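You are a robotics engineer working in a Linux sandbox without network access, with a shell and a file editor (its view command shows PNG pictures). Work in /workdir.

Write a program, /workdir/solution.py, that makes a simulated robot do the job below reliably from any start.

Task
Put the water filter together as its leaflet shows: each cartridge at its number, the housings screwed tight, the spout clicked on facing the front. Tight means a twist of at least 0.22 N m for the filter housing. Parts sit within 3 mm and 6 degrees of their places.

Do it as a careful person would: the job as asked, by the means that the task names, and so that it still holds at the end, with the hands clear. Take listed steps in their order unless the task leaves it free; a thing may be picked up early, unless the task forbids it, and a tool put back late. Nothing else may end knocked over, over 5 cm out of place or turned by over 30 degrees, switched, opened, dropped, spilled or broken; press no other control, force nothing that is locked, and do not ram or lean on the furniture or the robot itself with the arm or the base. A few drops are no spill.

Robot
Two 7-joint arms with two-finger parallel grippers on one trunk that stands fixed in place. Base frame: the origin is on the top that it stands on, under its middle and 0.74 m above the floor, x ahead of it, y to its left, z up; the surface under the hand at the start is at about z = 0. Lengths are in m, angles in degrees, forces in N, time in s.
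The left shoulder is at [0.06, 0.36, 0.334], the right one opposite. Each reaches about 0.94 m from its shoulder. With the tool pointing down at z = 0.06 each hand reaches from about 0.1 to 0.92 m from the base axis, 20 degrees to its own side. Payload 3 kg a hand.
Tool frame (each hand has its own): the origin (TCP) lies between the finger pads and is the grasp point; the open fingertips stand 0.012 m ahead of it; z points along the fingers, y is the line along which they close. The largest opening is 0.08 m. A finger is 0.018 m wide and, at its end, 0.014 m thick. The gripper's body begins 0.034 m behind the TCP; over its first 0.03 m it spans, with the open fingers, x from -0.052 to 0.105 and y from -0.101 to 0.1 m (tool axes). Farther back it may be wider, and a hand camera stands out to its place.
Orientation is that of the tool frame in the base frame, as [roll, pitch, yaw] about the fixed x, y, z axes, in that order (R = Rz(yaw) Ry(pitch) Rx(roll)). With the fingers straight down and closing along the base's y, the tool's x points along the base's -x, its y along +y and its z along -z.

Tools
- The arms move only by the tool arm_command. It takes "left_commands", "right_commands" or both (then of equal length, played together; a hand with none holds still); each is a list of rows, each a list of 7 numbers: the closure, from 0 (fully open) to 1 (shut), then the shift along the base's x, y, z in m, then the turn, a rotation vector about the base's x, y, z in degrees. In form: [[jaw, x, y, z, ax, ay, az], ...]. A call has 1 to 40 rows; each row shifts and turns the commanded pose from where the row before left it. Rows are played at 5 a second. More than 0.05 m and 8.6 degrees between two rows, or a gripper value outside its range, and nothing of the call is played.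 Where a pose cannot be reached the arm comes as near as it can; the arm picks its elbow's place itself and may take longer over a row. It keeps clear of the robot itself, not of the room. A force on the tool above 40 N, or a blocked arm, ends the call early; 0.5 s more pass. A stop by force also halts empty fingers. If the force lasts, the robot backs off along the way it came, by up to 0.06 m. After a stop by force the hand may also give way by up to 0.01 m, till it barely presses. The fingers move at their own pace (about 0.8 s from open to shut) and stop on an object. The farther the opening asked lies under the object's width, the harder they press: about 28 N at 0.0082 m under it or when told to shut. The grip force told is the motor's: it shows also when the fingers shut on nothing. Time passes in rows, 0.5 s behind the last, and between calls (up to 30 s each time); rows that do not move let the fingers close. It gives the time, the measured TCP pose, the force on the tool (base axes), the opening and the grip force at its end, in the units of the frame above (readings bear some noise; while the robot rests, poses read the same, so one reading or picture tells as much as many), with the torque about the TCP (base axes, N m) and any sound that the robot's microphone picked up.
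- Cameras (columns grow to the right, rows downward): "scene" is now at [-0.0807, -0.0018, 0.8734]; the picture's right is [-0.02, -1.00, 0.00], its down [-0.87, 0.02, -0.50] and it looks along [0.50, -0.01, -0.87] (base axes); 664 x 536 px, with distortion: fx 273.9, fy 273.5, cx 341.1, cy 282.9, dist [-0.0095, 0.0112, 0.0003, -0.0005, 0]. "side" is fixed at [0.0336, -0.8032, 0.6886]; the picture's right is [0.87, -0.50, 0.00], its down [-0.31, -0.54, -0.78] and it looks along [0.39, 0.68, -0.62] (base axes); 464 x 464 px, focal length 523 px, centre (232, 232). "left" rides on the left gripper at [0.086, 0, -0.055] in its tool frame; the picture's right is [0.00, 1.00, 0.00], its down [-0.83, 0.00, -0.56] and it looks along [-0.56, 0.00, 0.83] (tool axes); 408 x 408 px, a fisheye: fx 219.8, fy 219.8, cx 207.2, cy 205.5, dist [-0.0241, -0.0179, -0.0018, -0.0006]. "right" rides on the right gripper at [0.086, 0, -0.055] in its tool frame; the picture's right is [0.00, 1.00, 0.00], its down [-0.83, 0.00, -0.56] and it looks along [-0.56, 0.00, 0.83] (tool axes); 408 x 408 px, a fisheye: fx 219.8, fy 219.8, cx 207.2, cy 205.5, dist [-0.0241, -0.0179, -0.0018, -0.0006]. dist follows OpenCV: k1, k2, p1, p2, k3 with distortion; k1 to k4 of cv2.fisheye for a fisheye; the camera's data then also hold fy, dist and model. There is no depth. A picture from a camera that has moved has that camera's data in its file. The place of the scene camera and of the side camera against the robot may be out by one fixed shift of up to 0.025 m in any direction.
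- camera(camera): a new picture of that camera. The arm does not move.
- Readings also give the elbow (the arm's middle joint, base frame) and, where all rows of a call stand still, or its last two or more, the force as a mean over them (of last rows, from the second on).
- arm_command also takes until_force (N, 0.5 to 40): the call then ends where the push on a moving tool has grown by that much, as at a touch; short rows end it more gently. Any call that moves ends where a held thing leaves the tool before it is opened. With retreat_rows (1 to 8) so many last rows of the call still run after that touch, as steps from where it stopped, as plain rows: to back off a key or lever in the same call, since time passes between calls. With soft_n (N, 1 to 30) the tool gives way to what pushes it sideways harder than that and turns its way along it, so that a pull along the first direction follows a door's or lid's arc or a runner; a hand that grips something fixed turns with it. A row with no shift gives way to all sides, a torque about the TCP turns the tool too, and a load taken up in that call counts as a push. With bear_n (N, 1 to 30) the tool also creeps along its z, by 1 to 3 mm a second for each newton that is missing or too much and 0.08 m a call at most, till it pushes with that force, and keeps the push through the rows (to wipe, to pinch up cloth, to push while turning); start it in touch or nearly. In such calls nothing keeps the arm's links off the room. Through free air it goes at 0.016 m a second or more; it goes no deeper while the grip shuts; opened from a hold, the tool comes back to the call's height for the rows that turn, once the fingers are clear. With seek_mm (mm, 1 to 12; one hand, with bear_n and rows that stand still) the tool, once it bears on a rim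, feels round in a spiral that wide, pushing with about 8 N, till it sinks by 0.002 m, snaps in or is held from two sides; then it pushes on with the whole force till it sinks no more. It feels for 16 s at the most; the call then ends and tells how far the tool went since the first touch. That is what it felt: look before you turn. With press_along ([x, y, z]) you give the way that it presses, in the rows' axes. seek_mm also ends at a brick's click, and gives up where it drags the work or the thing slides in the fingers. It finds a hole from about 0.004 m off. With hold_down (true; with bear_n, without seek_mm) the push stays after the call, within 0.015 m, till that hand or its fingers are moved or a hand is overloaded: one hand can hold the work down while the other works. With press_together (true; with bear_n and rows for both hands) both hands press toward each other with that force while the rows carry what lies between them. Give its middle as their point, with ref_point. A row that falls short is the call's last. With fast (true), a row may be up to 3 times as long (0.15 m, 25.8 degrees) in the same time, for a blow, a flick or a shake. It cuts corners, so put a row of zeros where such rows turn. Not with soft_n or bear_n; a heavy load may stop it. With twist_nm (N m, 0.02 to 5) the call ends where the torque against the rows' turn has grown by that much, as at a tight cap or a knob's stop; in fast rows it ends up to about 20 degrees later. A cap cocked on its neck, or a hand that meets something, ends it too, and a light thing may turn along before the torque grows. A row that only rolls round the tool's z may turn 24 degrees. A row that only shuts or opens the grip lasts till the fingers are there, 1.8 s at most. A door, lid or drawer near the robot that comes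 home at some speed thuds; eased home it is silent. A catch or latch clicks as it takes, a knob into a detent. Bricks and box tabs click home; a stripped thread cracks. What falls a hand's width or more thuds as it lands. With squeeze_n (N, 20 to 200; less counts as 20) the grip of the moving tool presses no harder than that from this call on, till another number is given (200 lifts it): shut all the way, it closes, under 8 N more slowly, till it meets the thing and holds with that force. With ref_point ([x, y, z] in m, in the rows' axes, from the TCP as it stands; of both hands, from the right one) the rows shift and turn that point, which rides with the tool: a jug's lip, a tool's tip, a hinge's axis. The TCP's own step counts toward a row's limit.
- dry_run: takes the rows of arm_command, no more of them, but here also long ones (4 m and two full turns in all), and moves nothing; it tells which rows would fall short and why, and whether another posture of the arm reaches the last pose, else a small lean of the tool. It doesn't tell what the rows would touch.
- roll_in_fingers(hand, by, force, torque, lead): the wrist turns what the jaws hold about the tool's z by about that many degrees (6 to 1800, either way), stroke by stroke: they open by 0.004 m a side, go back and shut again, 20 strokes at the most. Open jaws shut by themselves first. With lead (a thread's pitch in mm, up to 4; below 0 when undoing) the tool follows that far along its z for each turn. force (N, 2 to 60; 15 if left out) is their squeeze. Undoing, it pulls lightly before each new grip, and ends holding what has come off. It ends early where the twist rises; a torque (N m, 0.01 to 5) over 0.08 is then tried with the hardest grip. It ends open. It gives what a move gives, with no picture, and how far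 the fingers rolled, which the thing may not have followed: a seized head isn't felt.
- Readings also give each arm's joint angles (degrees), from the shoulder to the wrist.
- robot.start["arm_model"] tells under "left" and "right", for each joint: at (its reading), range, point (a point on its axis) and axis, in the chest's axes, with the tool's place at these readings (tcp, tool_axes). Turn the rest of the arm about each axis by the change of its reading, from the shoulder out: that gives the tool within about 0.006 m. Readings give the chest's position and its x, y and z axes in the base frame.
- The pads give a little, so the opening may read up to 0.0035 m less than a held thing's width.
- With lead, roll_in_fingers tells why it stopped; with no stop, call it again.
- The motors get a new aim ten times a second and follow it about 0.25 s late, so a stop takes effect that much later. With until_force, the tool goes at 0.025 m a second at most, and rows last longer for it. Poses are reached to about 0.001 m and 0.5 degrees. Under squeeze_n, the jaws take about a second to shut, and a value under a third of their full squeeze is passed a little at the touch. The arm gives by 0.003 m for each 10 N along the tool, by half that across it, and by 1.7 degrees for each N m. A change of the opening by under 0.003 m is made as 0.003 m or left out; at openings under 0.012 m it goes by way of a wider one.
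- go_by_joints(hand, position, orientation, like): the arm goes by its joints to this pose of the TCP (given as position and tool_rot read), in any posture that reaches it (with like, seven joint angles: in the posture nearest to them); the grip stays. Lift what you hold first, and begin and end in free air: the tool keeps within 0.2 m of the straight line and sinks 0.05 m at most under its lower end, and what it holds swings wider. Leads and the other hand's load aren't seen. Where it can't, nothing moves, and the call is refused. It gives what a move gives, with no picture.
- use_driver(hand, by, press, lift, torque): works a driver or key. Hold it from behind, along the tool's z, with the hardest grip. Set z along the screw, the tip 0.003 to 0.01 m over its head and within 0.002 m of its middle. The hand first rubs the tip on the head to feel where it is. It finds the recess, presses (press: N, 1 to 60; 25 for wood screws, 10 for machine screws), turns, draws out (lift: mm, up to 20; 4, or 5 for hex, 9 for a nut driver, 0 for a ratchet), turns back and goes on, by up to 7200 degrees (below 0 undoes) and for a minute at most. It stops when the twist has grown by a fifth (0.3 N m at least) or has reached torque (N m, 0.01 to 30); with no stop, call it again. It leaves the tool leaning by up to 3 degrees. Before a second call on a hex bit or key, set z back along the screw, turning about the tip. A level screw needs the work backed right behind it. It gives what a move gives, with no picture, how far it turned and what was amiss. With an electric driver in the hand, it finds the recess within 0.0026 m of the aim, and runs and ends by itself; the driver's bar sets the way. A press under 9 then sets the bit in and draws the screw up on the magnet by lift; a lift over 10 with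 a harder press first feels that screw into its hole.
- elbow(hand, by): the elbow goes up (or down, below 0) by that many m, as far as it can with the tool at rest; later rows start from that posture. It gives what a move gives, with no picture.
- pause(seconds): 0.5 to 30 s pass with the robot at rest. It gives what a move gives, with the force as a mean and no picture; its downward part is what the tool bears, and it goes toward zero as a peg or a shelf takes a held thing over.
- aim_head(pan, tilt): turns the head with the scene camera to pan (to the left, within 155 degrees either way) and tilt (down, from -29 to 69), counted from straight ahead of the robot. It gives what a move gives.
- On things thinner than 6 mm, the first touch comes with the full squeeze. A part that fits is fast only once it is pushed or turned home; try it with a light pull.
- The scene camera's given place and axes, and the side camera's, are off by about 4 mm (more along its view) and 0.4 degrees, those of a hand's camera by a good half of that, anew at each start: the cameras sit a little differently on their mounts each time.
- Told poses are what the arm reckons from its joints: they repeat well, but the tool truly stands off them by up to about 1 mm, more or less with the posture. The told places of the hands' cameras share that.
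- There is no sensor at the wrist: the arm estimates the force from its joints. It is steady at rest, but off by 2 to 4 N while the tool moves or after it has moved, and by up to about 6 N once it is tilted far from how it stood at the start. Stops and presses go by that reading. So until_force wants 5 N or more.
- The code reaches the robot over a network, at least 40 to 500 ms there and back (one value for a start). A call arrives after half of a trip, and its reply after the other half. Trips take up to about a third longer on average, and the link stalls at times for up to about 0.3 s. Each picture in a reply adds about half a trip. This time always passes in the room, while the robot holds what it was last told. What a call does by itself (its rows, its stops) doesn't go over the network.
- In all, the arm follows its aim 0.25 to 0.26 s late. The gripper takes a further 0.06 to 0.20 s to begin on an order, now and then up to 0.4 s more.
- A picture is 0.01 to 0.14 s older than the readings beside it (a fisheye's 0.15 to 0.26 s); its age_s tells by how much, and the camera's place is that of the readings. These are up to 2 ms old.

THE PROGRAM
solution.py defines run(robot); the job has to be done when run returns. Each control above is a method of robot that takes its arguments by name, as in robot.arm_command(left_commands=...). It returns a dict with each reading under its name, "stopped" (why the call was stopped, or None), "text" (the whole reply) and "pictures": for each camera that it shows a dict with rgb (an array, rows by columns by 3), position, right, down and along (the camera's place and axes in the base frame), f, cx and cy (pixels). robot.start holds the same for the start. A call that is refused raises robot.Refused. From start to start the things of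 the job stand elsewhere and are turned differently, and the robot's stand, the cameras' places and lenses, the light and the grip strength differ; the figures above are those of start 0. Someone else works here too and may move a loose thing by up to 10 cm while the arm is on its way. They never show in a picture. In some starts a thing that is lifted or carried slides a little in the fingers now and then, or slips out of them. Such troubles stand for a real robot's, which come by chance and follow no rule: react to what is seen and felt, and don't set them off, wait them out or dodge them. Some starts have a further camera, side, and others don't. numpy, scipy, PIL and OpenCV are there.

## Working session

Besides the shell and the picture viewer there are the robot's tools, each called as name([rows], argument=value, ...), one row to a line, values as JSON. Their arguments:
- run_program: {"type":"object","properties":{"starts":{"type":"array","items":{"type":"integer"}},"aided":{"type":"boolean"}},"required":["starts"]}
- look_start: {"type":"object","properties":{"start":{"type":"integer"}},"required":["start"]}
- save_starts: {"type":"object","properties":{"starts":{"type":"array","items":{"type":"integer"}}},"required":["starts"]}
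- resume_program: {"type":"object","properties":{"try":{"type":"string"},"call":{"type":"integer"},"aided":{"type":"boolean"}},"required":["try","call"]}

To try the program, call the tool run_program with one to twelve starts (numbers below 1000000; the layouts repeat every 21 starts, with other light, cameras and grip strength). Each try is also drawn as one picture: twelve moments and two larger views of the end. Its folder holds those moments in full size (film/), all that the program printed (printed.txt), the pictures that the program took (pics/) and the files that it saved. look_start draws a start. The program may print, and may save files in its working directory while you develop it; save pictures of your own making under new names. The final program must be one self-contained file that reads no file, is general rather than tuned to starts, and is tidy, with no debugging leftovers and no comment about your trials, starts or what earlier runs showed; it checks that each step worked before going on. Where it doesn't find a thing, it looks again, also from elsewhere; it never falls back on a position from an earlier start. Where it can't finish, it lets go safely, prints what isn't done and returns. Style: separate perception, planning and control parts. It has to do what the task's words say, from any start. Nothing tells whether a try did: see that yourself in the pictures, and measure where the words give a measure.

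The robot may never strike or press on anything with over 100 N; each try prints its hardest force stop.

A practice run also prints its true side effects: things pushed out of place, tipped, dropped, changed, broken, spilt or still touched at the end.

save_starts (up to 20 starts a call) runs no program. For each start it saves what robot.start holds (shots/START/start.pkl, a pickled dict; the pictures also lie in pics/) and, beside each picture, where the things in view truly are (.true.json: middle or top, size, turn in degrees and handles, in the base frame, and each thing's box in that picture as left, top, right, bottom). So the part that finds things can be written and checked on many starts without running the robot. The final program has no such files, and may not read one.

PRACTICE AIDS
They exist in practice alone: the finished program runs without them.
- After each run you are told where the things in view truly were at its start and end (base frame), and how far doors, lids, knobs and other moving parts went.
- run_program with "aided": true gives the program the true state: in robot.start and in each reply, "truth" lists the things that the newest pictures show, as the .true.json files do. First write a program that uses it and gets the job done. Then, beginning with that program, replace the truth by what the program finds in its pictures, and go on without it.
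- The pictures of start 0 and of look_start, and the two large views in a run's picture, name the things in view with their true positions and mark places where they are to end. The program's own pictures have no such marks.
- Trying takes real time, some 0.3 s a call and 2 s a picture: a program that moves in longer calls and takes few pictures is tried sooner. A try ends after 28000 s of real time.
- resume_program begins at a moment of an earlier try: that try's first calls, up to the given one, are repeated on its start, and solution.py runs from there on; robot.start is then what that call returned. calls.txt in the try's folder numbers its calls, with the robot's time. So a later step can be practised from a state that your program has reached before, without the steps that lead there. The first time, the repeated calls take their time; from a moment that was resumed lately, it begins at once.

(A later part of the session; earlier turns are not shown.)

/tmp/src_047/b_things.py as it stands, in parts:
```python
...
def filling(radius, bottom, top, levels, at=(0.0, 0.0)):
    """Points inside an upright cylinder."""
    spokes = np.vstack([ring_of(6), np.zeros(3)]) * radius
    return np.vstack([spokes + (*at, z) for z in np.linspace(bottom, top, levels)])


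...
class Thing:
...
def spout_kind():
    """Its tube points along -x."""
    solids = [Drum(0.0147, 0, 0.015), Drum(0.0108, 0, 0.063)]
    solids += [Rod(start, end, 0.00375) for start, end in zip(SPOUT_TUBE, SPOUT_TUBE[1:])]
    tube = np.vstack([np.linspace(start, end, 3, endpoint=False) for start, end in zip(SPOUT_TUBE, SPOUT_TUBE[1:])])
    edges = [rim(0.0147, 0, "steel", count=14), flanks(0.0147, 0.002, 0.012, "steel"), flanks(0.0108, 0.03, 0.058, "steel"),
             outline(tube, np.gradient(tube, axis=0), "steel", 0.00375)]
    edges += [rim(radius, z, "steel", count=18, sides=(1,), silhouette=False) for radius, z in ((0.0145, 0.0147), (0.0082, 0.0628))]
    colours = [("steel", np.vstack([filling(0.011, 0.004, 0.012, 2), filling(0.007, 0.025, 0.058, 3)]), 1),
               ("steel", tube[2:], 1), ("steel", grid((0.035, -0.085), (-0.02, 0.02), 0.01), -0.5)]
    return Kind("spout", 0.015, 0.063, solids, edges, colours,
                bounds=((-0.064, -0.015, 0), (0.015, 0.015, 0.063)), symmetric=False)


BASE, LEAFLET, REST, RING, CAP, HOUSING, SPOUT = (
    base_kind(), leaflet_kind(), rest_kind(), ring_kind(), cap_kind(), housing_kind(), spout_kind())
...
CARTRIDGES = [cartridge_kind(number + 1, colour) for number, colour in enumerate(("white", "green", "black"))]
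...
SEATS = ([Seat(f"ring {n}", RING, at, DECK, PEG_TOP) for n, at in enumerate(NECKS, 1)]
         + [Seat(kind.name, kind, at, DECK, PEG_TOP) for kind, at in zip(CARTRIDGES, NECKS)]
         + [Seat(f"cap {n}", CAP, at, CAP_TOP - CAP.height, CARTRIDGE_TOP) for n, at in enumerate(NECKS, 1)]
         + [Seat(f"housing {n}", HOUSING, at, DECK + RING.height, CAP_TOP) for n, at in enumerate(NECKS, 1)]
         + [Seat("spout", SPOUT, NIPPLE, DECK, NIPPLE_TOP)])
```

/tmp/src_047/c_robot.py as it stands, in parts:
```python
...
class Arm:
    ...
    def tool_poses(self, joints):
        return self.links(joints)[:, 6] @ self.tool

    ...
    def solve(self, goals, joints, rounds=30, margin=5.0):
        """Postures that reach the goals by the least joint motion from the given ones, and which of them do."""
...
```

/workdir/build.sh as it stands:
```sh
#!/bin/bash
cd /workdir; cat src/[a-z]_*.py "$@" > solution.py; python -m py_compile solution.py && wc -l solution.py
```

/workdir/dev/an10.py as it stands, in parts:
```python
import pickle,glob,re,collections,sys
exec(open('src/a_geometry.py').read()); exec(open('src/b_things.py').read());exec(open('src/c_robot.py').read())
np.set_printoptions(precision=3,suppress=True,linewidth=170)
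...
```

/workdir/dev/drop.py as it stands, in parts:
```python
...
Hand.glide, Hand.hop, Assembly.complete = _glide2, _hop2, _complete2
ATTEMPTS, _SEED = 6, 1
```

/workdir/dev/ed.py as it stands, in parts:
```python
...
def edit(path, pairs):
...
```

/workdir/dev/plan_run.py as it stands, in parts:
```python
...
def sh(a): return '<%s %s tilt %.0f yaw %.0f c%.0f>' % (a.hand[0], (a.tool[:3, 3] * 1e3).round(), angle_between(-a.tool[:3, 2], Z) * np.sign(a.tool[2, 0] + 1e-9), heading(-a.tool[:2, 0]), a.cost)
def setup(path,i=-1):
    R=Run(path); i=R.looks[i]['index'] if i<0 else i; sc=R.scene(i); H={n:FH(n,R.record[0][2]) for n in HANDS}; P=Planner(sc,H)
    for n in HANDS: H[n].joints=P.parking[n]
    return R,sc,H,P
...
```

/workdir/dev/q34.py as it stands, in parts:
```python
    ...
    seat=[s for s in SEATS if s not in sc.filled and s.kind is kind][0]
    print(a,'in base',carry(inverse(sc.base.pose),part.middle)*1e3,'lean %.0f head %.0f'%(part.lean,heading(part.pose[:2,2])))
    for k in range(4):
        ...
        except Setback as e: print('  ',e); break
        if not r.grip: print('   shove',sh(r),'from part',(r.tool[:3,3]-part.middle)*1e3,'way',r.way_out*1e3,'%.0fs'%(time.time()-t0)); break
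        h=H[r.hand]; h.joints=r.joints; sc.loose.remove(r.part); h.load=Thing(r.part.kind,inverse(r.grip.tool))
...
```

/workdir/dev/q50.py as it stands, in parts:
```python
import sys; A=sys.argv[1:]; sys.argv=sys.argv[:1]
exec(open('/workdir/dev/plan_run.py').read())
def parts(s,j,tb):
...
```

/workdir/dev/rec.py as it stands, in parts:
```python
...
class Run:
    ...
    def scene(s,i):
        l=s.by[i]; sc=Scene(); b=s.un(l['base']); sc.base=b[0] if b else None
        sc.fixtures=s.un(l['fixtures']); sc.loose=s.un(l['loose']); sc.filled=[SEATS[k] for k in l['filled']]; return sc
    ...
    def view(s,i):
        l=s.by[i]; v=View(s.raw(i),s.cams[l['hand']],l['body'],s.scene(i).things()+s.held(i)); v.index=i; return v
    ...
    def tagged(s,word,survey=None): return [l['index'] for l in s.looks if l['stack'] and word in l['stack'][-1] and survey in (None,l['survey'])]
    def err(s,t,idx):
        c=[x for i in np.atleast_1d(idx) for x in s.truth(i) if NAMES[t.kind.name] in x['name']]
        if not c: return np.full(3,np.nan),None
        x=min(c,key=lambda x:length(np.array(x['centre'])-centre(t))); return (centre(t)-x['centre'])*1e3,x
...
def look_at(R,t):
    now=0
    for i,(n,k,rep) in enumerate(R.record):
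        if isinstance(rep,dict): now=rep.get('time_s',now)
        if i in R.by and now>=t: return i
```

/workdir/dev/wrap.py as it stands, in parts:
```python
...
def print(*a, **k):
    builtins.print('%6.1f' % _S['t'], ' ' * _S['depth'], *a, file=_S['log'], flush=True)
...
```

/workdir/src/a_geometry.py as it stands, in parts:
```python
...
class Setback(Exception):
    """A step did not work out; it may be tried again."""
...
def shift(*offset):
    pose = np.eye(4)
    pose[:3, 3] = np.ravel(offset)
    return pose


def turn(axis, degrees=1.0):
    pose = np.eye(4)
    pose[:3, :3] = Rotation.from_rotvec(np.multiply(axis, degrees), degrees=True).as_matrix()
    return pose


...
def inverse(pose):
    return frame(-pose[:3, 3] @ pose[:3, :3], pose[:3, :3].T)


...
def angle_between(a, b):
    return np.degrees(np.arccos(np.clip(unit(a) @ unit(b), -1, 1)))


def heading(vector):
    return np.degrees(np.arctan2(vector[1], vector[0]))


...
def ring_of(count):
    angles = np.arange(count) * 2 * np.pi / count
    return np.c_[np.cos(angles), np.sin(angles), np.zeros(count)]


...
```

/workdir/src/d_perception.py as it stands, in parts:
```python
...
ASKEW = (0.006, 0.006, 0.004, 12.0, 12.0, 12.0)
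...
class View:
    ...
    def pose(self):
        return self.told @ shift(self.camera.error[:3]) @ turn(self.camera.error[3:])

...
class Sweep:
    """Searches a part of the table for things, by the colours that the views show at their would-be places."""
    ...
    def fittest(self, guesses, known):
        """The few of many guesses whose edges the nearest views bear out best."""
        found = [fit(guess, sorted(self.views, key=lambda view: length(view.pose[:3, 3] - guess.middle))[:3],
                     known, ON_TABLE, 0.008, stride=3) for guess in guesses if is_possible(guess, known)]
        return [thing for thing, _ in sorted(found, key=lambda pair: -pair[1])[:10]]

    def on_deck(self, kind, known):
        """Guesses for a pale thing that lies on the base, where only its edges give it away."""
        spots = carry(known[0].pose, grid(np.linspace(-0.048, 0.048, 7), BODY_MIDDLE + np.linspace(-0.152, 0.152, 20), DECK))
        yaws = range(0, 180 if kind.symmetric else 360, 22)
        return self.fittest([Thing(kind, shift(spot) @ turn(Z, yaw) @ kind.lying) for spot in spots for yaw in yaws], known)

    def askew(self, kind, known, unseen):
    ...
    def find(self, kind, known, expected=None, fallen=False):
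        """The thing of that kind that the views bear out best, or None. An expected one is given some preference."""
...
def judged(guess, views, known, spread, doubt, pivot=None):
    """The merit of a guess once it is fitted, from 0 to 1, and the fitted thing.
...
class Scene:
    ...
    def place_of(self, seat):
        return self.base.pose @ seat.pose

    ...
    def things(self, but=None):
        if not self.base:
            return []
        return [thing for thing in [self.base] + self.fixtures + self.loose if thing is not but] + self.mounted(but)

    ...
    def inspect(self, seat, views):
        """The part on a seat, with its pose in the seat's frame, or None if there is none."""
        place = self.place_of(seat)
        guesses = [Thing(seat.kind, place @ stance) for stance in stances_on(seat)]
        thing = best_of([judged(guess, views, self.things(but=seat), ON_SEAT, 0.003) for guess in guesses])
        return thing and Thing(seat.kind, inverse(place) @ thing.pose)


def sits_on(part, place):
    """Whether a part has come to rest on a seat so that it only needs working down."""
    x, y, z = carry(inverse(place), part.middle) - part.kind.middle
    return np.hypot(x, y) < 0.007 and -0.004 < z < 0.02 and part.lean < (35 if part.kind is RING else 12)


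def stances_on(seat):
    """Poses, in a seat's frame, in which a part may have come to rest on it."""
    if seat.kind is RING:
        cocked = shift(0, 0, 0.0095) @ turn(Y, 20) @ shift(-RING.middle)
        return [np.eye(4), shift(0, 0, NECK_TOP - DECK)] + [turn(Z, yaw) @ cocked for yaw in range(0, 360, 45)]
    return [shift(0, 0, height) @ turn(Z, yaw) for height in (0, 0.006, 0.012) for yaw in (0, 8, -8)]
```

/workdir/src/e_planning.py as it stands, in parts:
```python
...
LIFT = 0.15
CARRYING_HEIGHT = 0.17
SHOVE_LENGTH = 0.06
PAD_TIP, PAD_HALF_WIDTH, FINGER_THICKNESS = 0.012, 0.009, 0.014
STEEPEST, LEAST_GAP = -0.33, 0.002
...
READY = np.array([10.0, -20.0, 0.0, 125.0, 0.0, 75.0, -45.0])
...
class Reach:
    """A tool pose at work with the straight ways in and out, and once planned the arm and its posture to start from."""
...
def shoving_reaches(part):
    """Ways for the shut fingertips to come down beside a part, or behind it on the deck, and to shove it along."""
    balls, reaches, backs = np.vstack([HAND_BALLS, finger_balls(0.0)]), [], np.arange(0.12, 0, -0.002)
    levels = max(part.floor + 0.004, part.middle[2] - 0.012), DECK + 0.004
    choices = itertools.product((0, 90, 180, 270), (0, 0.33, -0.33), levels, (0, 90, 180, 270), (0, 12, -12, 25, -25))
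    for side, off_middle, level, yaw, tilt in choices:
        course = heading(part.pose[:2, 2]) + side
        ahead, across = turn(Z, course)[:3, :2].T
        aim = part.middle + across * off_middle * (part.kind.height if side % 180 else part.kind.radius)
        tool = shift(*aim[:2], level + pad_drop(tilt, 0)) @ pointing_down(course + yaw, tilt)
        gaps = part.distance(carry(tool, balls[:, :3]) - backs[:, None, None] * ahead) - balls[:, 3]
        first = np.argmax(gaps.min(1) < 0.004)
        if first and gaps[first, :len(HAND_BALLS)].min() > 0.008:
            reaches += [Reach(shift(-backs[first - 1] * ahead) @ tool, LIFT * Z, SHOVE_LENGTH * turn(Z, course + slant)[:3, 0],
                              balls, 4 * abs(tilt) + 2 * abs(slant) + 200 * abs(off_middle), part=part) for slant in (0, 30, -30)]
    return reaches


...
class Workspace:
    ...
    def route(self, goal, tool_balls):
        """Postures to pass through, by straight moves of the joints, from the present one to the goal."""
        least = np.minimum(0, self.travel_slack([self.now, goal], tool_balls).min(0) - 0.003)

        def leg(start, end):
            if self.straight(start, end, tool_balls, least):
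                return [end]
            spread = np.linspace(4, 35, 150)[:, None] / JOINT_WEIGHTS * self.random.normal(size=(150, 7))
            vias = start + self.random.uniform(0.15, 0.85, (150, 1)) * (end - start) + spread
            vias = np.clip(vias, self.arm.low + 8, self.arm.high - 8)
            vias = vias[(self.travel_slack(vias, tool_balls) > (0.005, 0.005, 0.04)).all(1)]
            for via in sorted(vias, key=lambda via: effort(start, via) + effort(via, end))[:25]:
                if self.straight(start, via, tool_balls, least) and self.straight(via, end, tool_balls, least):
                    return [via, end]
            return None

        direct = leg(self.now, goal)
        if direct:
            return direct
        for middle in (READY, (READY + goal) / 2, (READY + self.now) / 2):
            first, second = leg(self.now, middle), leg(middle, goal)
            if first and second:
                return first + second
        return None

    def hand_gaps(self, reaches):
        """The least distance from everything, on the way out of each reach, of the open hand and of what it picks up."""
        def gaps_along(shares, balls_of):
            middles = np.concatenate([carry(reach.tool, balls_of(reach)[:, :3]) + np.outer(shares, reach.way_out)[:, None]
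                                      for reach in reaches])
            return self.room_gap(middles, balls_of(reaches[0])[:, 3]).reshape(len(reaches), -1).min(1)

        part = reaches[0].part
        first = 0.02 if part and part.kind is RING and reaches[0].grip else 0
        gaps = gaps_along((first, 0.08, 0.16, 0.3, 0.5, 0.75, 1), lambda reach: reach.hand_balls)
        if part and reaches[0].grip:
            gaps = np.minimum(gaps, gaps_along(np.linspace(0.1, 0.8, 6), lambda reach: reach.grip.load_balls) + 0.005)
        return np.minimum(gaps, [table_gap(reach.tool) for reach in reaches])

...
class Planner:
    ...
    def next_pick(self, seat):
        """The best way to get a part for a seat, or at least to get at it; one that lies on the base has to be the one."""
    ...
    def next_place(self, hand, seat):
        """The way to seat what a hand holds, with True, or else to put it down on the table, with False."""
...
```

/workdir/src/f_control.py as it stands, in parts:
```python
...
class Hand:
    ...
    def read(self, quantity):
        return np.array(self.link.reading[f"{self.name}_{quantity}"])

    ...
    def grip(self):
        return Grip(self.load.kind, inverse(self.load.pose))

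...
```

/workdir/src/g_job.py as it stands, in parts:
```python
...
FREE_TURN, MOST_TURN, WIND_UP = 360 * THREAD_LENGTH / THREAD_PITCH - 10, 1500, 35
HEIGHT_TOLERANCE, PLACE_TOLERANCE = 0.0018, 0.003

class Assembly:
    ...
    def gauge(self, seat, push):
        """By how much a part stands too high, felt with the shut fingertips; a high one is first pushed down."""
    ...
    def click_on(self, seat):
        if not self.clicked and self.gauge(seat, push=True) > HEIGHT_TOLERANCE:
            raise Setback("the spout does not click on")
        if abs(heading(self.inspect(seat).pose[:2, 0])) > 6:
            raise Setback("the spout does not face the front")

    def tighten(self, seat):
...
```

```bash
cd /workdir; cat > /tmp/e.py <<'E'
exec(open('dev/ed.py').read())
edit('src/e_planning.py', [
(('''        direct = leg(self.now, goal)''', '''    def hand_gaps('''), '''        raised = self.arm.solve(shift(0, 0, 0.12) @ self.arm.tool_poses([self.now, goal]), [self.now, goal])[0]
        for middles in ([], raised, [READY], [raised[0], READY, raised[1]], [(READY + goal) / 2], [(READY + self.now) / 2]):
            stops = [self.now, *middles, goal]
            legs = list(itertools.takewhile(bool, map(leg, stops, stops[1:])))
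            if len(legs) > len(middles):
                return sum(legs, [])
        return None

'''),
('''            reaches += [Reach(shift(-backs[first - 1] * ahead) @ tool, LIFT * Z, SHOVE_LENGTH * turn(Z, course + slant)[:3, 0],
                              balls, 4 * abs(tilt) + 2 * abs(slant) + 200 * abs(off_middle), part=part) for slant in (0, 30, -30)]
''', '''            tool, cost = shift(-backs[first - 1] * ahead) @ tool, 4 * abs(tilt) + 200 * abs(off_middle)
            reaches += [Reach(tool, LIFT * Z, far * turn(Z, course + slant)[:3, 0], balls, cost + 2 * abs(slant), part=part)
                        for far, slant in SHOVES]
'''),
('''SHOVE_LENGTH = 0.06
''', '''SHOVES = ((0.06, 0), (0.06, 30), (0.06, -30), (0.04, 30), (0.04, -30))
''')])
E
python3 /tmp/e.py; sed -i 's/for f in (0.02,0.05,0.1,0.2,0.4,0.6,0.8,1): print(.*/print(W.travel_slack(np.linspace(H[hand].joints,g,21),tb).T.round(3)*1e3)/' dev/q50.py;  OPENBLAS_NUM_THREADS=1 timeout 560 python3 dev/q50.py 047_start29:2985.8:right 047_start28:1476:right:58,56,20,71,52,20,94 047_start33:845.5:left:-27,3,48,148,-19,20,39
```

```text
047_start29:2985.8:right [110.6  47.9 -81.1 133.6  29.7  63.5  94.3] [0.4617, -0.1855, 0.1626] [-171.2, 26.5, 93.0] other [0.4597, 0.4199, 0.3599]
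   ({'ped': 238, 'post': 18, 'other': 180, 'self1': 244, 'self2': 116, 'table': 215, 'wall': 132}, array([[18., 11., 30.]]))
   4 0.2s
047_start28:1476:right:58,56,20,71,52,20,94 [   2.1    9.4    1.9  130.7    9.1   66.9 -166.7] [0.4861, -0.3053, 0.1676] [179.9, 28.0, -14.8] other [0.46, 0.4183, 0.3597]
   ({'ped': 268, 'post': 283, 'other': 415, 'self1': 286, 'self2': 169, 'table': 215, 'wall': 65}, array([[66., 40., 39.]]))
   there is no clear way for the right arm 2.5s
[[ 66.  54.  44.  37.  33.  24.  18.  19.  25.  37.  55.  78.  47.  16.  -5. -17. -19. -14. -15. -12.   0.]
 [ 40.  40.  40.  40.  40.  15. -14. -42. -70. -73. -60. -54. -30.  -1.   0.  -4.  -4.  -2.  22.  14.  38.]
 [ 39.  36.  33.  31.  30.  29.  29.  28.  28.  27.  27.  27.  28.  28.  29.  30.  32.  35.  39.  44.  48.]]
047_start33:845.5:left:-27,3,48,148,-19,20,39 [ -5.2 -12.1  -1.8 125.4  -3.   88.5  -6.2] [0.4603, 0.4198, 0.3596] [179.9, -22.0, -179.9] other [0.4599, -0.4204, 0.3594]
   ({'ped': 248, 'post': 220, 'other': 419, 'self1': 273, 'self2': 112, 'table': 216, 'wall': 161}, array([[112.,  40., 161.]]))
   4 0.3s
```

```bash
cd /workdir; cat dev/q29.py; for s in 30 32 33; do grep -E "DROP.*spout|spout:" runs/047_start$s/log.txt | sed -E 's/ +/ /g' | cut -c1-100 | head -4; done
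```

```text
# crops of a kind around its true place in the looks of one survey, with what the search finds:  run time kind
exec(open('/workdir/dev/rec.py').read())
R=Run(sys.argv[1]); i0=look_at(R,float(sys.argv[2])); kind=KINDS[sys.argv[3]]; sv=R.by[i0]['survey']
idx=R.tagged('survey',sv); views=[R.view(i) for i in idx]; sc=R.scene(idx[-1]); sc.fallen={kind}
t0=time.time(); sc.find_parts(views,[]); print('%.0fs'%(time.time()-t0),idx)
tr={x['name']+str(np.round(x['centre'],2)):x for i in idx for x in R.truth(i) if NAMES[kind.name] in x['name']}
for x in tr.values(): print('true',x['centre'],x['tilt'],x['yaw'])
mine=[t for t in sc.loose if t.kind is kind]
for t in mine: print('found',centre(t),round(t.lean),R.err(t,idx)[0])
x=max(tr.values(),key=lambda x:x['tilt']); c=np.array(x['centre']); ims=[]
for v in views:
    p=v.project(c[None])[0]
    if 0<p[0]<408 and 0<p[1]<408:
        h=int(np.clip(220*0.07/length(v.pose[:3,3]-c),25,80))
        ims.append(label(cv2.resize(draw(v,mine,sc.things(),4,(c,h),R.raw(v.index)['rgb']),(300,300),interpolation=cv2.INTER_AREA),str(v.index)))
sheet(ims[:8],4)
1825.9 DROP travel spout at [ 402.9 -107.3 196.3]
1825.9 spout: dropped on purpose
1899.0 spout: no spout is within reach
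1986.9 spout: no spout is within reach
2446.2 DROP down spout at [ 369.6 -131.9 137.9]
2446.2 spout: dropped on purpose
2557.0 spout: the spout does not face the front
2557.0 spout: the spout does not face the front
3451.9 spout: the spout has moved
3487.0 DROP down spout at [ 318.2 -133.8 146.4]
3487.0 spout: dropped on purpose
3518.8 spout: the base and its leaflet were not seen
```

```bash
cd /workdir; cat > /tmp/e.py <<'E'
exec(open('dev/ed.py').read())
edit('src/d_perception.py', [
('''        """Guesses for a pale thing that lies on the base, where only its edges give it away."""''','''        """Guesses for a pale thing that lies or stands on the base, where only its edges give it away."""'''),
('''        return self.fittest([Thing(kind, shift(spot) @ turn(Z, yaw) @ kind.lying) for spot in spots for yaw in yaws], known)
''', '''        stances = [turn(Z, yaw) @ kind.lying for yaw in yaws] + [np.eye(4)]
        return self.fittest([Thing(kind, shift(spot) @ stance) for spot in spots for stance in stances], known)
'''),
('''for yaw in (0, 8, -8)]''', '''for yaw in yaws]'''),
('''    return [shift(0, 0, height) @ turn(Z, yaw) for height''', '''    yaws = (0,) if seat.kind.symmetric else range(0, 360, 10)
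    return [shift(0, 0, height) @ turn(Z, yaw) for height'''),
])
edit('src/g_job.py', [
('''        if not self.clicked and self.gauge(seat, push=True) > HEIGHT_TOLERANCE:
            raise Setback("the spout does not click on")
        if abs(heading(self.inspect(seat).pose[:2, 0])) > 6:
            raise Setback("the spout does not face the front")
''', '''        """A spout that has not clicked yet is pushed home if it faces the front, else it is taken off again."""
        spout = self.inspect(seat)
        askew = abs(heading(spout.pose[:2, 0])) > (TURN_TOLERANCE if self.clicked else 0.7 * TURN_TOLERANCE)
        if askew and not self.clicked:
            self.scene.filled.remove(seat)
            self.scene.loose.append(Thing(SPOUT, self.scene.place_of(seat) @ spout.pose))
        if askew:
            raise Setback("the spout does not face the front")
        if not self.clicked and self.gauge(seat, push=True) > HEIGHT_TOLERANCE:
            raise Setback("the spout does not click on")
'''),
('''HEIGHT_TOLERANCE, PLACE_TOLERANCE = 0.0018, 0.003''','''HEIGHT_TOLERANCE, PLACE_TOLERANCE, TURN_TOLERANCE = 0.0018, 0.003, 6.0'''),
])
E
python3 /tmp/e.py; (OPENBLAS_NUM_THREADS=1 timeout 560 python3 dev/q29.py runs/047_start33 3497 spout > /tmp/o1; cp v/a.png v/b.png; OPENBLAS_NUM_THREADS=1 timeout 560 python3 dev/q29.py runs/047_start30 1840 spout >/tmp/o2); cat /tmp/o1 /tmp/o2; python3 -c "
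import cv2,numpy as np
a,b=cv2.imread('v/b.png'),cv2.imread('v/a.png'); cv2.imwrite('v/a.png',np.vstack([a,b]))"
```

```text
13s [1595, 1597, 1599, 1602, 1605, 1607, 1610]
true [0.307, -0.124, 0.075] 95 -79.0
found [ 0.535 -0.02   0.013] 94 [228.085 103.695 -62.2  ]
63s [885, 887, 889, 891, 894, 896, 899, 902, 904, 906]
true [0.376, -0.106, 0.069] 0 -110.0
found [ 0.376 -0.107  0.069] 0 [ 0.232 -1.184 -0.071]
```

View /workdir/v/a.png

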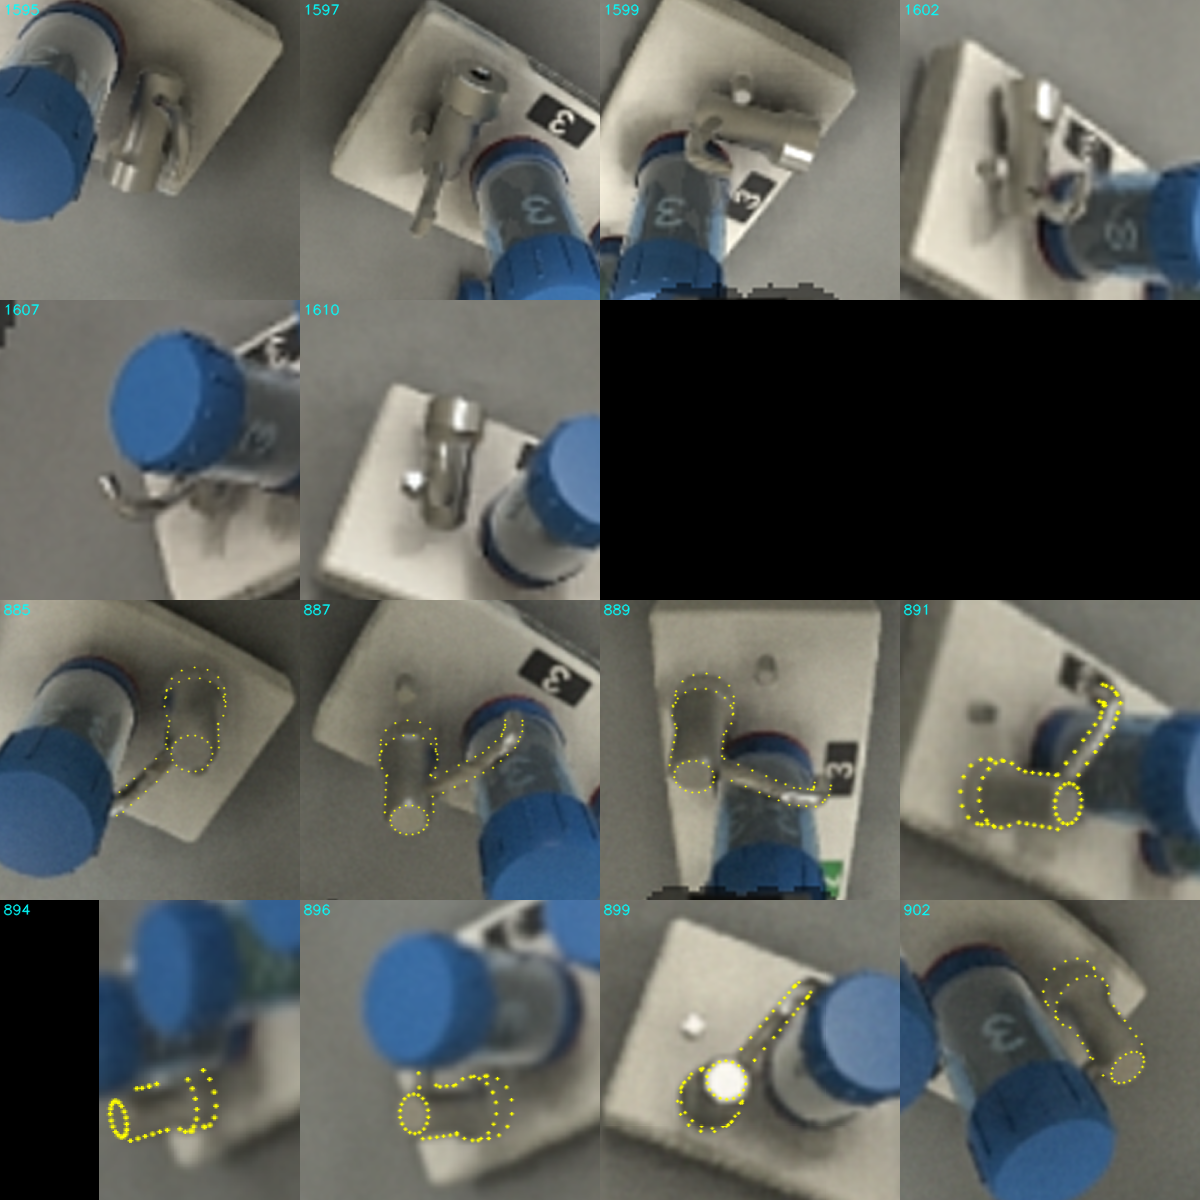

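```bash
cd /workdir; cat > dev/q51.py <<'E'
import sys; A=sys.argv[1:]; sys.argv=sys.argv[:1]
exec(open('/workdir/dev/plan_run.py').read())
for a in A:
    run,t=a.split(':'); run='runs/'+run; R=Run(run); i0=look_at(R,float(t)); idx=R.tagged('survey',R.by[i0]['survey']); del R
    R,sc,H,P=setup(run,idx[-1]); views=[R.view(i) for i in idx]; sc.loose=[]; sw=Sweep(views); t0=time.time()
    extra=[Thing(CARTRIDGES[0],shift(0.511,0.01,0)@turn(Z,90)@CARTRIDGES[0].lying)] if '33' in run else []
    part=sw.find(SPOUT,sc.things()+extra,fallen=True); print(a,part and (R.err(part,idx)[0],part.lean,judged(part,views,sc.things(),ASKEW,0.004)[0]),'%.0fs'%(time.time()-t0))
    if not part: continue
    sc.loose=[part]; seat=SEATS[-1]
    for k in range(4):
        t0=time.time()
        try: r=P.next_pick(seat)
        except Setback as e: print('  ',e); break
        if not r.grip: print('   shove',sh(r),'from part',(r.tool[:3,3]-part.middle)*1e3,'way',r.way_out*1e3,'%.0fs'%(time.time()-t0)); break
        h=H[r.hand]; h.joints=r.joints; sc.loose.remove(r.part); h.load=Thing(r.part.kind,inverse(r.grip.tool))
        try: p,seated=P.next_place(r.hand,seat)
        except Setback as e: print('  ',sh(r),e); break
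        print('  ',r.part.kind.name,sh(r),'->',sh(p),'seated' if seated else 'lean %.0f'%Thing(SPOUT,p.target).lean,'%.0fs'%(time.time()-t0)); h.load=None; h.joints=P.parking[r.hand]
        if seated: break
        sc.loose.append(Thing(r.part.kind,p.target)); part=sc.loose[-1]; P.failed.append(p)
    del R
E
(OPENBLAS_NUM_THREADS=1 timeout 560 python3 dev/q51.py 047_start33:3497 > /tmp/o1 2>&1 & OPENBLAS_NUM_THREADS=1 timeout 560 python3 dev/q51.py 047_start30:1840 >/tmp/o2 2>&1; wait); cat /tmp/o1 /tmp/o2
```

```text
047_start33:3497 (array([ 0.208, -2.689, -2.101]), np.float64(94.4659064822586), np.float64(0.34972738708321466)) 57s
   shove <r [ 258. -135.   55.] tilt 25 yaw -169 c3216> from part [-46.109 -14.23    5.433] way [ 37.88  -12.849   0.   ] 2s
047_start30:1840 (array([ 0.233, -1.178, -0.119]), np.float64(0.46415411764377457), np.float64(0.4768096769825779)) 59s
   shove <r [422. -92.  72.] tilt -25 yaw 175 c1322> from part [23.083 23.987  2.679] way [ -5.493 -59.748   0.   ] 35s
```

```bash
cd /workdir; cat > dev/q52.py <<'E'
exec(open('/workdir/dev/rec.py').read())
for run in sys.argv[1:]:
    R=Run(run); out=[]
    for i in R.tagged('secure spout')[:3]:
        sc=R.scene(i); v=R.view(i); t0=time.time(); p=sc.inspect(SEATS[-1],[v])
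        if p is None: out.append('None'); continue
        w=Thing(SPOUT,sc.place_of(SEATS[-1])@p.pose); e,x=R.err(w,i)
        out.append('%.1f/%s z%.1f %.0fs'%(heading(p.pose[:2,0]),x and x['yaw']+90,p.pose[2,3]*1e3,time.time()-t0))
    print(run[5:],*out,end=' | ',flush=True); del R
E
(OPENBLAS_NUM_THREADS=1 timeout 560 python3 dev/q52.py runs/041_* runs/047_* > /tmp/o1 2>&1 &  OPENBLAS_NUM_THREADS=1 timeout 560 python3 dev/q52.py runs/042_* runs/043_* runs/046_* > /tmp/o2 2>&1; wait); cat /tmp/o1 /tmp/o2
```

```text
041_start1 | 041_start11 -1.8/0.0 z2.5 3s | 041_start12 -79.9/-1.0 z-2.1 3s | 041_start13 0.2/0.0 z3.7 3s | 041_start3 0.6/0.0 z4.9 3s | 041_start4 | 041_start6 2.7/-1.0 z-3.3 3s | 041_start9 -0.4/-1.0 z-0.5 3s | 047_start28 -76.1/-5.0 z1.2 3s | 047_start29 | 047_start30 | 047_start31 -0.9/-1.0 z0.4 2s | 047_start32 -7.9/-9.0 z2.2 3s -7.7/-9.0 z1.4 3s -90.0/-9.0 z-1.7 3s | 047_start33 | 042_start14 | 042_start15 0.3/0.0 z1.2 3s | 042_start16 -90.0/-2.0 z-3.1 3s | 042_start17 -0.2/-1.0 z0.8 3s | 042_start18 -1.2/-1.0 z3.7 3s | 042_start19 | 043_start20 | 043_start26 -0.3/0.0 z3.8 3s | 043_start35 0.5/0.0 z-0.7 3s | 043_start36 1.5/1.0 z-0.9 3s | 043_start37 -2.2/-3.0 z1.3 3s | 043_start38 -1.3/-1.0 z-1.2 3s | 043_start39 0.9/0.0 z2.5 3s | 043_start40 0.4/1.0 z1.2 3s | 046_start41 0.2/0.0 z-0.8 3s | 046_start62 0.4/0.0 z1.2 3s | 
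```

```bash
cd /workdir; cat > /tmp/e.py <<'E'
exec(open('dev/ed.py').read())
edit('src/d_perception.py', [
('''    yaws = (0,) if seat.kind.symmetric else range(0, 360, 10)
''',''),
('''for height in (0, 0.006, 0.012) for yaw in yaws]''','''for height in (0, 0.006, 0.012) for yaw in (0, 8, -8)]'''),
('''    return np.hypot(x, y) < 0.007 and -0.004 < z < 0.02 and part.lean < (35 if part.kind is RING else 12)
''','''    facing = part.kind.symmetric or angle_between(part.pose[:3, 0], place[:3, 0]) < 4
    return facing and np.hypot(x, y) < 0.007 and -0.004 < z < 0.02 and part.lean < (35 if part.kind is RING else 12)
''')])
edit('src/b_things.py', [
('''    colours = [("steel", np.vstack([filling(0.011, 0.004, 0.012, 2), filling(0.007, 0.025, 0.058, 3)]), 1),
''','''    socket = [ring_of(7) * 0.011 + z * Z for z in (0.004, 0.012)]
    colours = [("steel", np.vstack(socket + [filling(0.007, 0.025, 0.058, 3)]), 1),
''')])
E
python3 /tmp/e.py; OPENBLAS_NUM_THREADS=1 timeout 560 python3 dev/q51.py 047_start32:2460
```

```text
047_start32:2460 (array([-0.646,  0.56 , -1.092]), np.float64(0.41489835013915094), np.float64(0.5184966041713932)) 70s
   spout <r [ 372. -133.   90.] tilt 25 yaw -39 c507> -> <r [ 372. -133.   90.] tilt 25 yaw -32 c149> seated 1s
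```

```bash
cd /workdir; sed -i 's/^ATTEMPTS, _SEED = 6, 1/ATTEMPTS, _SEED = 8, 2/' dev/drop.py; ./build.sh dev/wrap.py dev/drop.py; rm -rf /tmp/src_049; cp -r src /tmp/src_049; df -h /workdir | tail -1; du -sh runs
```

```text
2525 solution.py
/dev/vda        252G  7.8G   74G  10% /
6.2G	runs
```

run_program(starts=[43,44,45,46,48,49], aided=true)

```text
start 43: the program ran to its end; ended at 2657 s after 1078 calls; force stops 2, the hardest at 40 N; side effects: none; picture: runs/049_start43/film.png
truly, at the start (base frame, m): sealing ring middle [0.305, 0.334, 0.021], turned -90.0 degrees; sediment cartridge middle [0.482, 0.476, 0.048], turned 4.0 degrees; end cap middle [0.392, -0.191, 0.007], turned -169.0 degrees; sealing ring middle [0.377, 0.333, 0.021], turned -90.0 degrees; carbon cartridge middle [0.222, 0.409, 0.048], turned -56.0 degrees; end cap middle [0.205, -0.322, 0.007], turned -39.0 degrees; sealing ring middle [0.449, 0.333, 0.021], turned -90.0 degrees; block cartridge middle [0.328, 0.419, 0.048], turned -41.0 degrees; end cap middle [0.532, -0.186, 0.007], turned 53.0 degrees; filter housing middle [0.191, -0.11, 0.026], turned -18.0 degrees; filter housing middle [0.315, -0.122, 0.052], turned -59.0 degrees; filter housing middle [0.562, -0.052, 0.052], turned -45.0 degrees; filter spout middle [0.452, 0.036, 0.01], turned -83.0 degrees; filter leaflet middle [0.638, 0.23, 0.133], turned -87.0 degrees; water filter base middle [0.32, 0.107, 0.03], turned -90.0 degrees; seal rest middle [0.377, 0.333, 0.009], turned -90.0 degrees
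truly, at the end (base frame, m): sealing ring middle [0.315, 0.032, 0.04], turned 122.0 degrees; sediment cartridge middle [0.319, 0.212, 0.086], turned 59.0 degrees; end cap middle [0.318, 0.121, 0.132], turned 92.0 degrees; sealing ring middle [0.317, 0.122, 0.04], turned -63.0 degrees; carbon cartridge middle [0.317, 0.121, 0.086], turned -20.0 degrees; end cap middle [0.316, 0.032, 0.132], turned -71.0 degrees; sealing ring middle [0.319, 0.211, 0.04], turned -128.0 degrees; block cartridge middle [0.315, 0.031, 0.086], turned 82.0 degrees; end cap middle [0.319, 0.212, 0.132], turned 143.0 degrees; filter housing middle [0.315, 0.031, 0.095], turned -63.0 degrees; filter housing middle [0.319, 0.211, 0.095], turned 26.0 degrees; filter housing middle [0.317, 0.121, 0.095], turned -23.0 degrees; filter spout middle [0.29, -0.031, 0.069], turned -93.0 degrees; seal rest middle [0.379, 0.337, 0.009], turned -90.0 degrees; filter leaflet middle [0.638, 0.23, 0.133], turned -87.0 degrees

start 44: the program ran to its end; ended at 2568 s after 1191 calls; force stops 4, the hardest at 71 N; side effects: none; picture: runs/049_start44/film.png
truly, at the start (base frame, m): sealing ring middle [0.186, 0.259, 0.021], turned -101.0 degrees; sediment cartridge middle [0.474, 0.326, 0.048], turned 49.0 degrees; end cap middle [0.154, -0.118, 0.007], turned 43.0 degrees; sealing ring middle [0.256, 0.245, 0.021], turned -101.0 degrees; carbon cartridge middle [0.253, 0.353, 0.048], turned 166.0 degrees; end cap middle [0.083, -0.119, 0.007], turned 63.0 degrees; sealing ring middle [0.327, 0.231, 0.021], turned -101.0 degrees; block cartridge middle [0.41, 0.416, 0.048], turned 170.0 degrees; end cap middle [0.263, -0.359, 0.007], turned 52.0 degrees; filter housing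 middle [0.241, -0.272, 0.052], turned -58.0 degrees; filter housing middle [0.341, -0.215, 0.026], turned 109.0 degrees; filter housing middle [0.439, -0.156, 0.052], turned -74.0 degrees; filter spout middle [0.409, -0.036, 0.01], turned 145.0 degrees; filter leaflet middle [0.6, 0.004, 0.133], turned -90.0 degrees; seal rest middle [0.256, 0.245, 0.009], turned -101.0 degrees; water filter base middle [0.27, 0.007, 0.03], turned -90.0 degrees
truly, at the end (base frame, m): sealing ring middle [0.267, -0.064, 0.041], turned -115.0 degrees; sediment cartridge middle [0.266, 0.116, 0.086], turned 21.0 degrees; end cap middle [0.266, 0.116, 0.132], turned 149.0 degrees; sealing ring middle [0.266, 0.026, 0.04], turned -76.0 degrees; carbon cartridge middle [0.265, 0.026, 0.086], turned 150.0 degrees; end cap middle [0.266, -0.065, 0.132], turned 73.0 degrees; sealing ring middle [0.266, 0.116, 0.04], turned -133.0 degrees; block cartridge middle [0.267, -0.065, 0.086], turned -123.0 degrees; end cap middle [0.265, 0.025, 0.132], turned 123.0 degrees; filter housing middle [0.157, -0.282, 0.026], turned -148.0 degrees; filter housing middle [0.266, 0.026, 0.095], turned -106.0 degrees; filter housing middle [0.266, 0.116, 0.095], turned -24.0 degrees; filter spout middle [0.299, -0.263, 0.01], turned 102.0 degrees; seal rest middle [0.256, 0.246, 0.009], turned -102.0 degrees

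start 45: the program ran to its end; ended at 4034 s after 1654 calls; force stops 0; side effects: none; picture: runs/049_start45/film.png
truly, at the start (base frame, m): sealing ring middle [0.269, 0.235, 0.021], turned -93.0 degrees; sediment cartridge middle [0.413, 0.331, 0.048], turned 11.0 degrees; end cap middle [0.044, -0.223, 0.007], turned 152.0 degrees; sealing ring middle [0.341, 0.231, 0.021], turned -93.0 degrees; carbon cartridge middle [0.302, 0.325, 0.048], turned -59.0 degrees; end cap middle [0.123, -0.11, 0.007], turned -20.0 degrees; sealing ring middle [0.413, 0.227, 0.021], turned -93.0 degrees; block cartridge middle [0.288, 0.446, 0.048], turned -33.0 degrees; end cap middle [0.4, -0.336, 0.007], turned -166.0 degrees; filter housing middle [0.227, -0.272, 0.026], turned 55.0 degrees; filter housing middle [0.346, -0.267, 0.052], turned -94.0 degrees; filter housing middle [0.448, -0.231, 0.026], turned -147.0 degrees; filter spout middle [0.403, -0.076, 0.031], turned 172.0 degrees; filter leaflet middle [0.578, 0.09, 0.133], turned -86.0 degrees; seal rest middle [0.341, 0.231, 0.009], turned -93.0 degrees; water filter base middle [0.27, 0.007, 0.03], turned -90.0 degrees
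truly, at the end (base frame, m): sealing ring middle [0.268, -0.068, 0.041], turned 25.0 degrees; sediment cartridge middle [0.667, 0.341, 0.016], turned -101.0 degrees; end cap middle [0.269, -0.067, 0.132], turned 122.0 degrees; sealing ring middle [0.269, 0.024, 0.04], turned -26.0 degrees; carbon cartridge middle [0.27, 0.023, 0.086], turned -104.0 degrees; end cap middle [0.246, 0.139, 0.053], turned -62.0 degrees; sealing ring middle [0.268, 0.113, 0.041], turned -46.0 degrees; block cartridge middle [0.268, -0.067, 0.086], turned -134.0 degrees; end cap middle [0.284, 0.096, 0.055], turned -147.0 degrees; filter housing middle [0.268, -0.067, 0.095], turned 140.0 degrees; filter housing middle [0.269, 0.023, 0.095], turned -176.0 degrees; filter housing middle [0.162, 0.216, 0.052], turned 70.0 degrees; filter spout middle [0.244, -0.131, 0.069], turned -90.0 degrees; seal rest middle [0.341, 0.23, 0.009], turned -94.0 degrees; filter leaflet middle [0.578, 0.09, 0.133], turned -86.0 degrees

start 46: the program ran to its end; ended at 2784 s after 1180 calls; force stops 0; side effects: none; picture: runs/049_start46/film.png
truly, at the start (base frame, m): sealing ring middle [0.306, 0.205, 0.021], turned -98.0 degrees; sediment cartridge middle [0.327, 0.286, 0.048], turned -117.0 degrees; end cap middle [0.228, -0.319, 0.007], turned 23.0 degrees; sealing ring middle [0.377, 0.195, 0.021], turned -98.0 degrees; carbon cartridge middle [0.181, 0.282, 0.048], turned -48.0 degrees; end cap middle [0.539, -0.387, 0.007], turned -62.0 degrees; sealing ring middle [0.449, 0.185, 0.021], turned -98.0 degrees; block cartridge middle [0.365, 0.357, 0.048], turned -131.0 degrees; end cap middle [0.446, -0.358, 0.007], turned 153.0 degrees; filter housing middle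 [0.201, -0.185, 0.052], turned -113.0 degrees; filter housing middle [0.308, -0.313, 0.052], turned -47.0 degrees; filter housing middle [0.439, -0.209, 0.026], turned 94.0 degrees; filter spout middle [0.462, -0.002, 0.031], turned -172.0 degrees; filter leaflet middle [0.618, 0.085, 0.133], turned -90.0 degrees; water filter base middle [0.32, -0.043, 0.03], turned -90.0 degrees; seal rest middle [0.377, 0.195, 0.009], turned -98.0 degrees
truly, at the end (base frame, m): sealing ring middle [0.321, -0.118, 0.041], turned -106.0 degrees; sediment cartridge middle [0.319, 0.062, 0.086], turned 76.0 degrees; end cap middle [0.32, -0.117, 0.132], turned 67.0 degrees; sealing ring middle [0.319, -0.027, 0.04], turned -113.0 degrees; carbon cartridge middle [0.319, -0.028, 0.086], turned -62.0 degrees; end cap middle [0.32, -0.028, 0.132], turned -162.0 degrees; sealing ring middle [0.319, 0.062, 0.04], turned -172.0 degrees; block cartridge middle [0.32, -0.117, 0.086], turned 123.0 degrees; end cap middle [0.32, 0.062, 0.132], turned -68.0 degrees; filter housing middle [0.098, -0.224, 0.026], turned 45.0 degrees; filter housing middle [0.319, 0.062, 0.095], turned 18.0 degrees; filter housing middle [0.319, -0.028, 0.095], turned -22.0 degrees; filter spout middle [0.296, -0.182, 0.069], turned -90.0 degrees; seal rest middle [0.377, 0.196, 0.009], turned -99.0 degrees

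start 48: the program ran to its end; ended at 2306 s after 1078 calls; force stops 0; side effects: filter bowl1 on the floor; picture: runs/049_start48/film.png
truly, at the start (base frame, m): sealing ring middle [0.348, 0.234, 0.021], turned -85.0 degrees; sediment cartridge middle [0.427, 0.334, 0.048], turned -76.0 degrees; end cap middle [0.498, -0.352, 0.007], turned 72.0 degrees; sealing ring middle [0.42, 0.24, 0.021], turned -85.0 degrees; carbon cartridge middle [0.234, 0.316, 0.048], turned -31.0 degrees; end cap middle [0.635, -0.157, 0.007], turned -26.0 degrees; sealing ring middle [0.492, 0.246, 0.021], turned -85.0 degrees; block cartridge middle [0.349, 0.391, 0.048], turned 83.0 degrees; end cap middle [0.415, -0.38, 0.007], turned -49.0 degrees; filter housing middle [0.232, -0.232, 0.052], turned -115.0 degrees; filter housing middle [0.365, -0.285, 0.052], turned -80.0 degrees; filter housing middle [0.461, -0.212, 0.026], turned 92.0 degrees; filter spout middle [0.467, -0.044, 0.01], turned 158.0 degrees; seal rest middle [0.42, 0.24, 0.009], turned -85.0 degrees; filter leaflet middle [0.649, 0.1, 0.133], turned -93.0 degrees
truly, at the end (base frame, m): sealing ring middle [0.319, 0.023, 0.041], turned -133.0 degrees; sediment cartridge middle [0.32, 0.112, 0.086], turned 141.0 degrees; end cap middle [0.32, 0.112, 0.132], turned 132.0 degrees; sealing ring middle [0.319, 0.111, 0.041], turned -169.0 degrees; carbon cartridge middle [0.32, 0.021, 0.086], turned -31.0 degrees; end cap middle [0.32, -0.068, 0.132], turned 95.0 degrees; sealing ring middle [0.32, -0.069, 0.041], turned -113.0 degrees; block cartridge middle [0.319, -0.068, 0.086], turned 133.0 degrees; end cap middle [0.319, 0.022, 0.132], turned -153.0 degrees; filter housing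 middle [-0.76, 0.056, -0.714], turned -171.0 degrees; filter housing middle [0.319, 0.112, 0.095], turned -40.0 degrees; filter housing middle [0.319, 0.022, 0.095], turned -102.0 degrees; filter spout middle [0.295, -0.132, 0.069], turned -91.0 degrees; seal rest middle [0.42, 0.241, 0.009], turned -85.0 degrees

start 49: the program ran to its end; ended at 3960 s after 1533 calls; force stops 1, the hardest at 42 N; side effects: none; picture: runs/049_start49/film.png
truly, at the start (base frame, m): sealing ring middle [0.275, 0.283, 0.021], turned -82.0 degrees; sediment cartridge middle [0.395, 0.422, 0.048], turned -88.0 degrees; end cap middle [0.107, -0.231, 0.007], turned -65.0 degrees; sealing ring middle [0.346, 0.293, 0.021], turned -82.0 degrees; carbon cartridge middle [0.185, 0.289, 0.048], turned -98.0 degrees; end cap middle [0.541, -0.142, 0.007], turned -134.0 degrees; sealing ring middle [0.417, 0.303, 0.021], turned -82.0 degrees; block cartridge middle [0.214, 0.582, 0.048], turned -137.0 degrees; end cap middle [0.193, -0.401, 0.007], turned 121.0 degrees; filter housing middle [0.218, -0.206, 0.026], turned 134.0 degrees; filter housing middle [0.345, -0.167, 0.052], turned -84.0 degrees; filter housing middle [0.459, -0.16, 0.052], turned -94.0 degrees; filter spout middle [0.427, 0.091, 0.031], turned -167.0 degrees; filter leaflet middle [0.592, 0.185, 0.133], turned -91.0 degrees; seal rest middle [0.346, 0.293, 0.009], turned -82.0 degrees
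truly, at the end (base frame, m): sealing ring middle [0.269, -0.018, 0.041], turned -145.0 degrees; sediment cartridge middle [0.268, 0.162, 0.086], turned -74.0 degrees; end cap middle [0.269, -0.018, 0.132], turned -79.0 degrees; sealing ring middle [0.268, 0.163, 0.041], turned -85.0 degrees; carbon cartridge middle [0.268, 0.072, 0.086], turned -120.0 degrees; end cap middle [0.269, 0.162, 0.132], turned -118.0 degrees; sealing ring middle [0.269, 0.072, 0.04], turned -113.0 degrees; block cartridge middle [0.269, -0.018, 0.086], turned 74.0 degrees; end cap middle [0.269, 0.072, 0.132], turned -26.0 degrees; filter housing middle [0.114, -0.234, 0.026], turned 55.0 degrees; filter housing middle [0.268, 0.072, 0.095], turned -49.0 degrees; filter housing middle [0.268, 0.162, 0.095], turned 5.0 degrees; filter spout middle [0.245, -0.082, 0.069], turned -89.0 degrees; filter leaflet middle [0.592, 0.185, 0.133], turned -91.0 degrees; seal rest middle [0.344, 0.289, 0.009], turned -82.0 degrees
```

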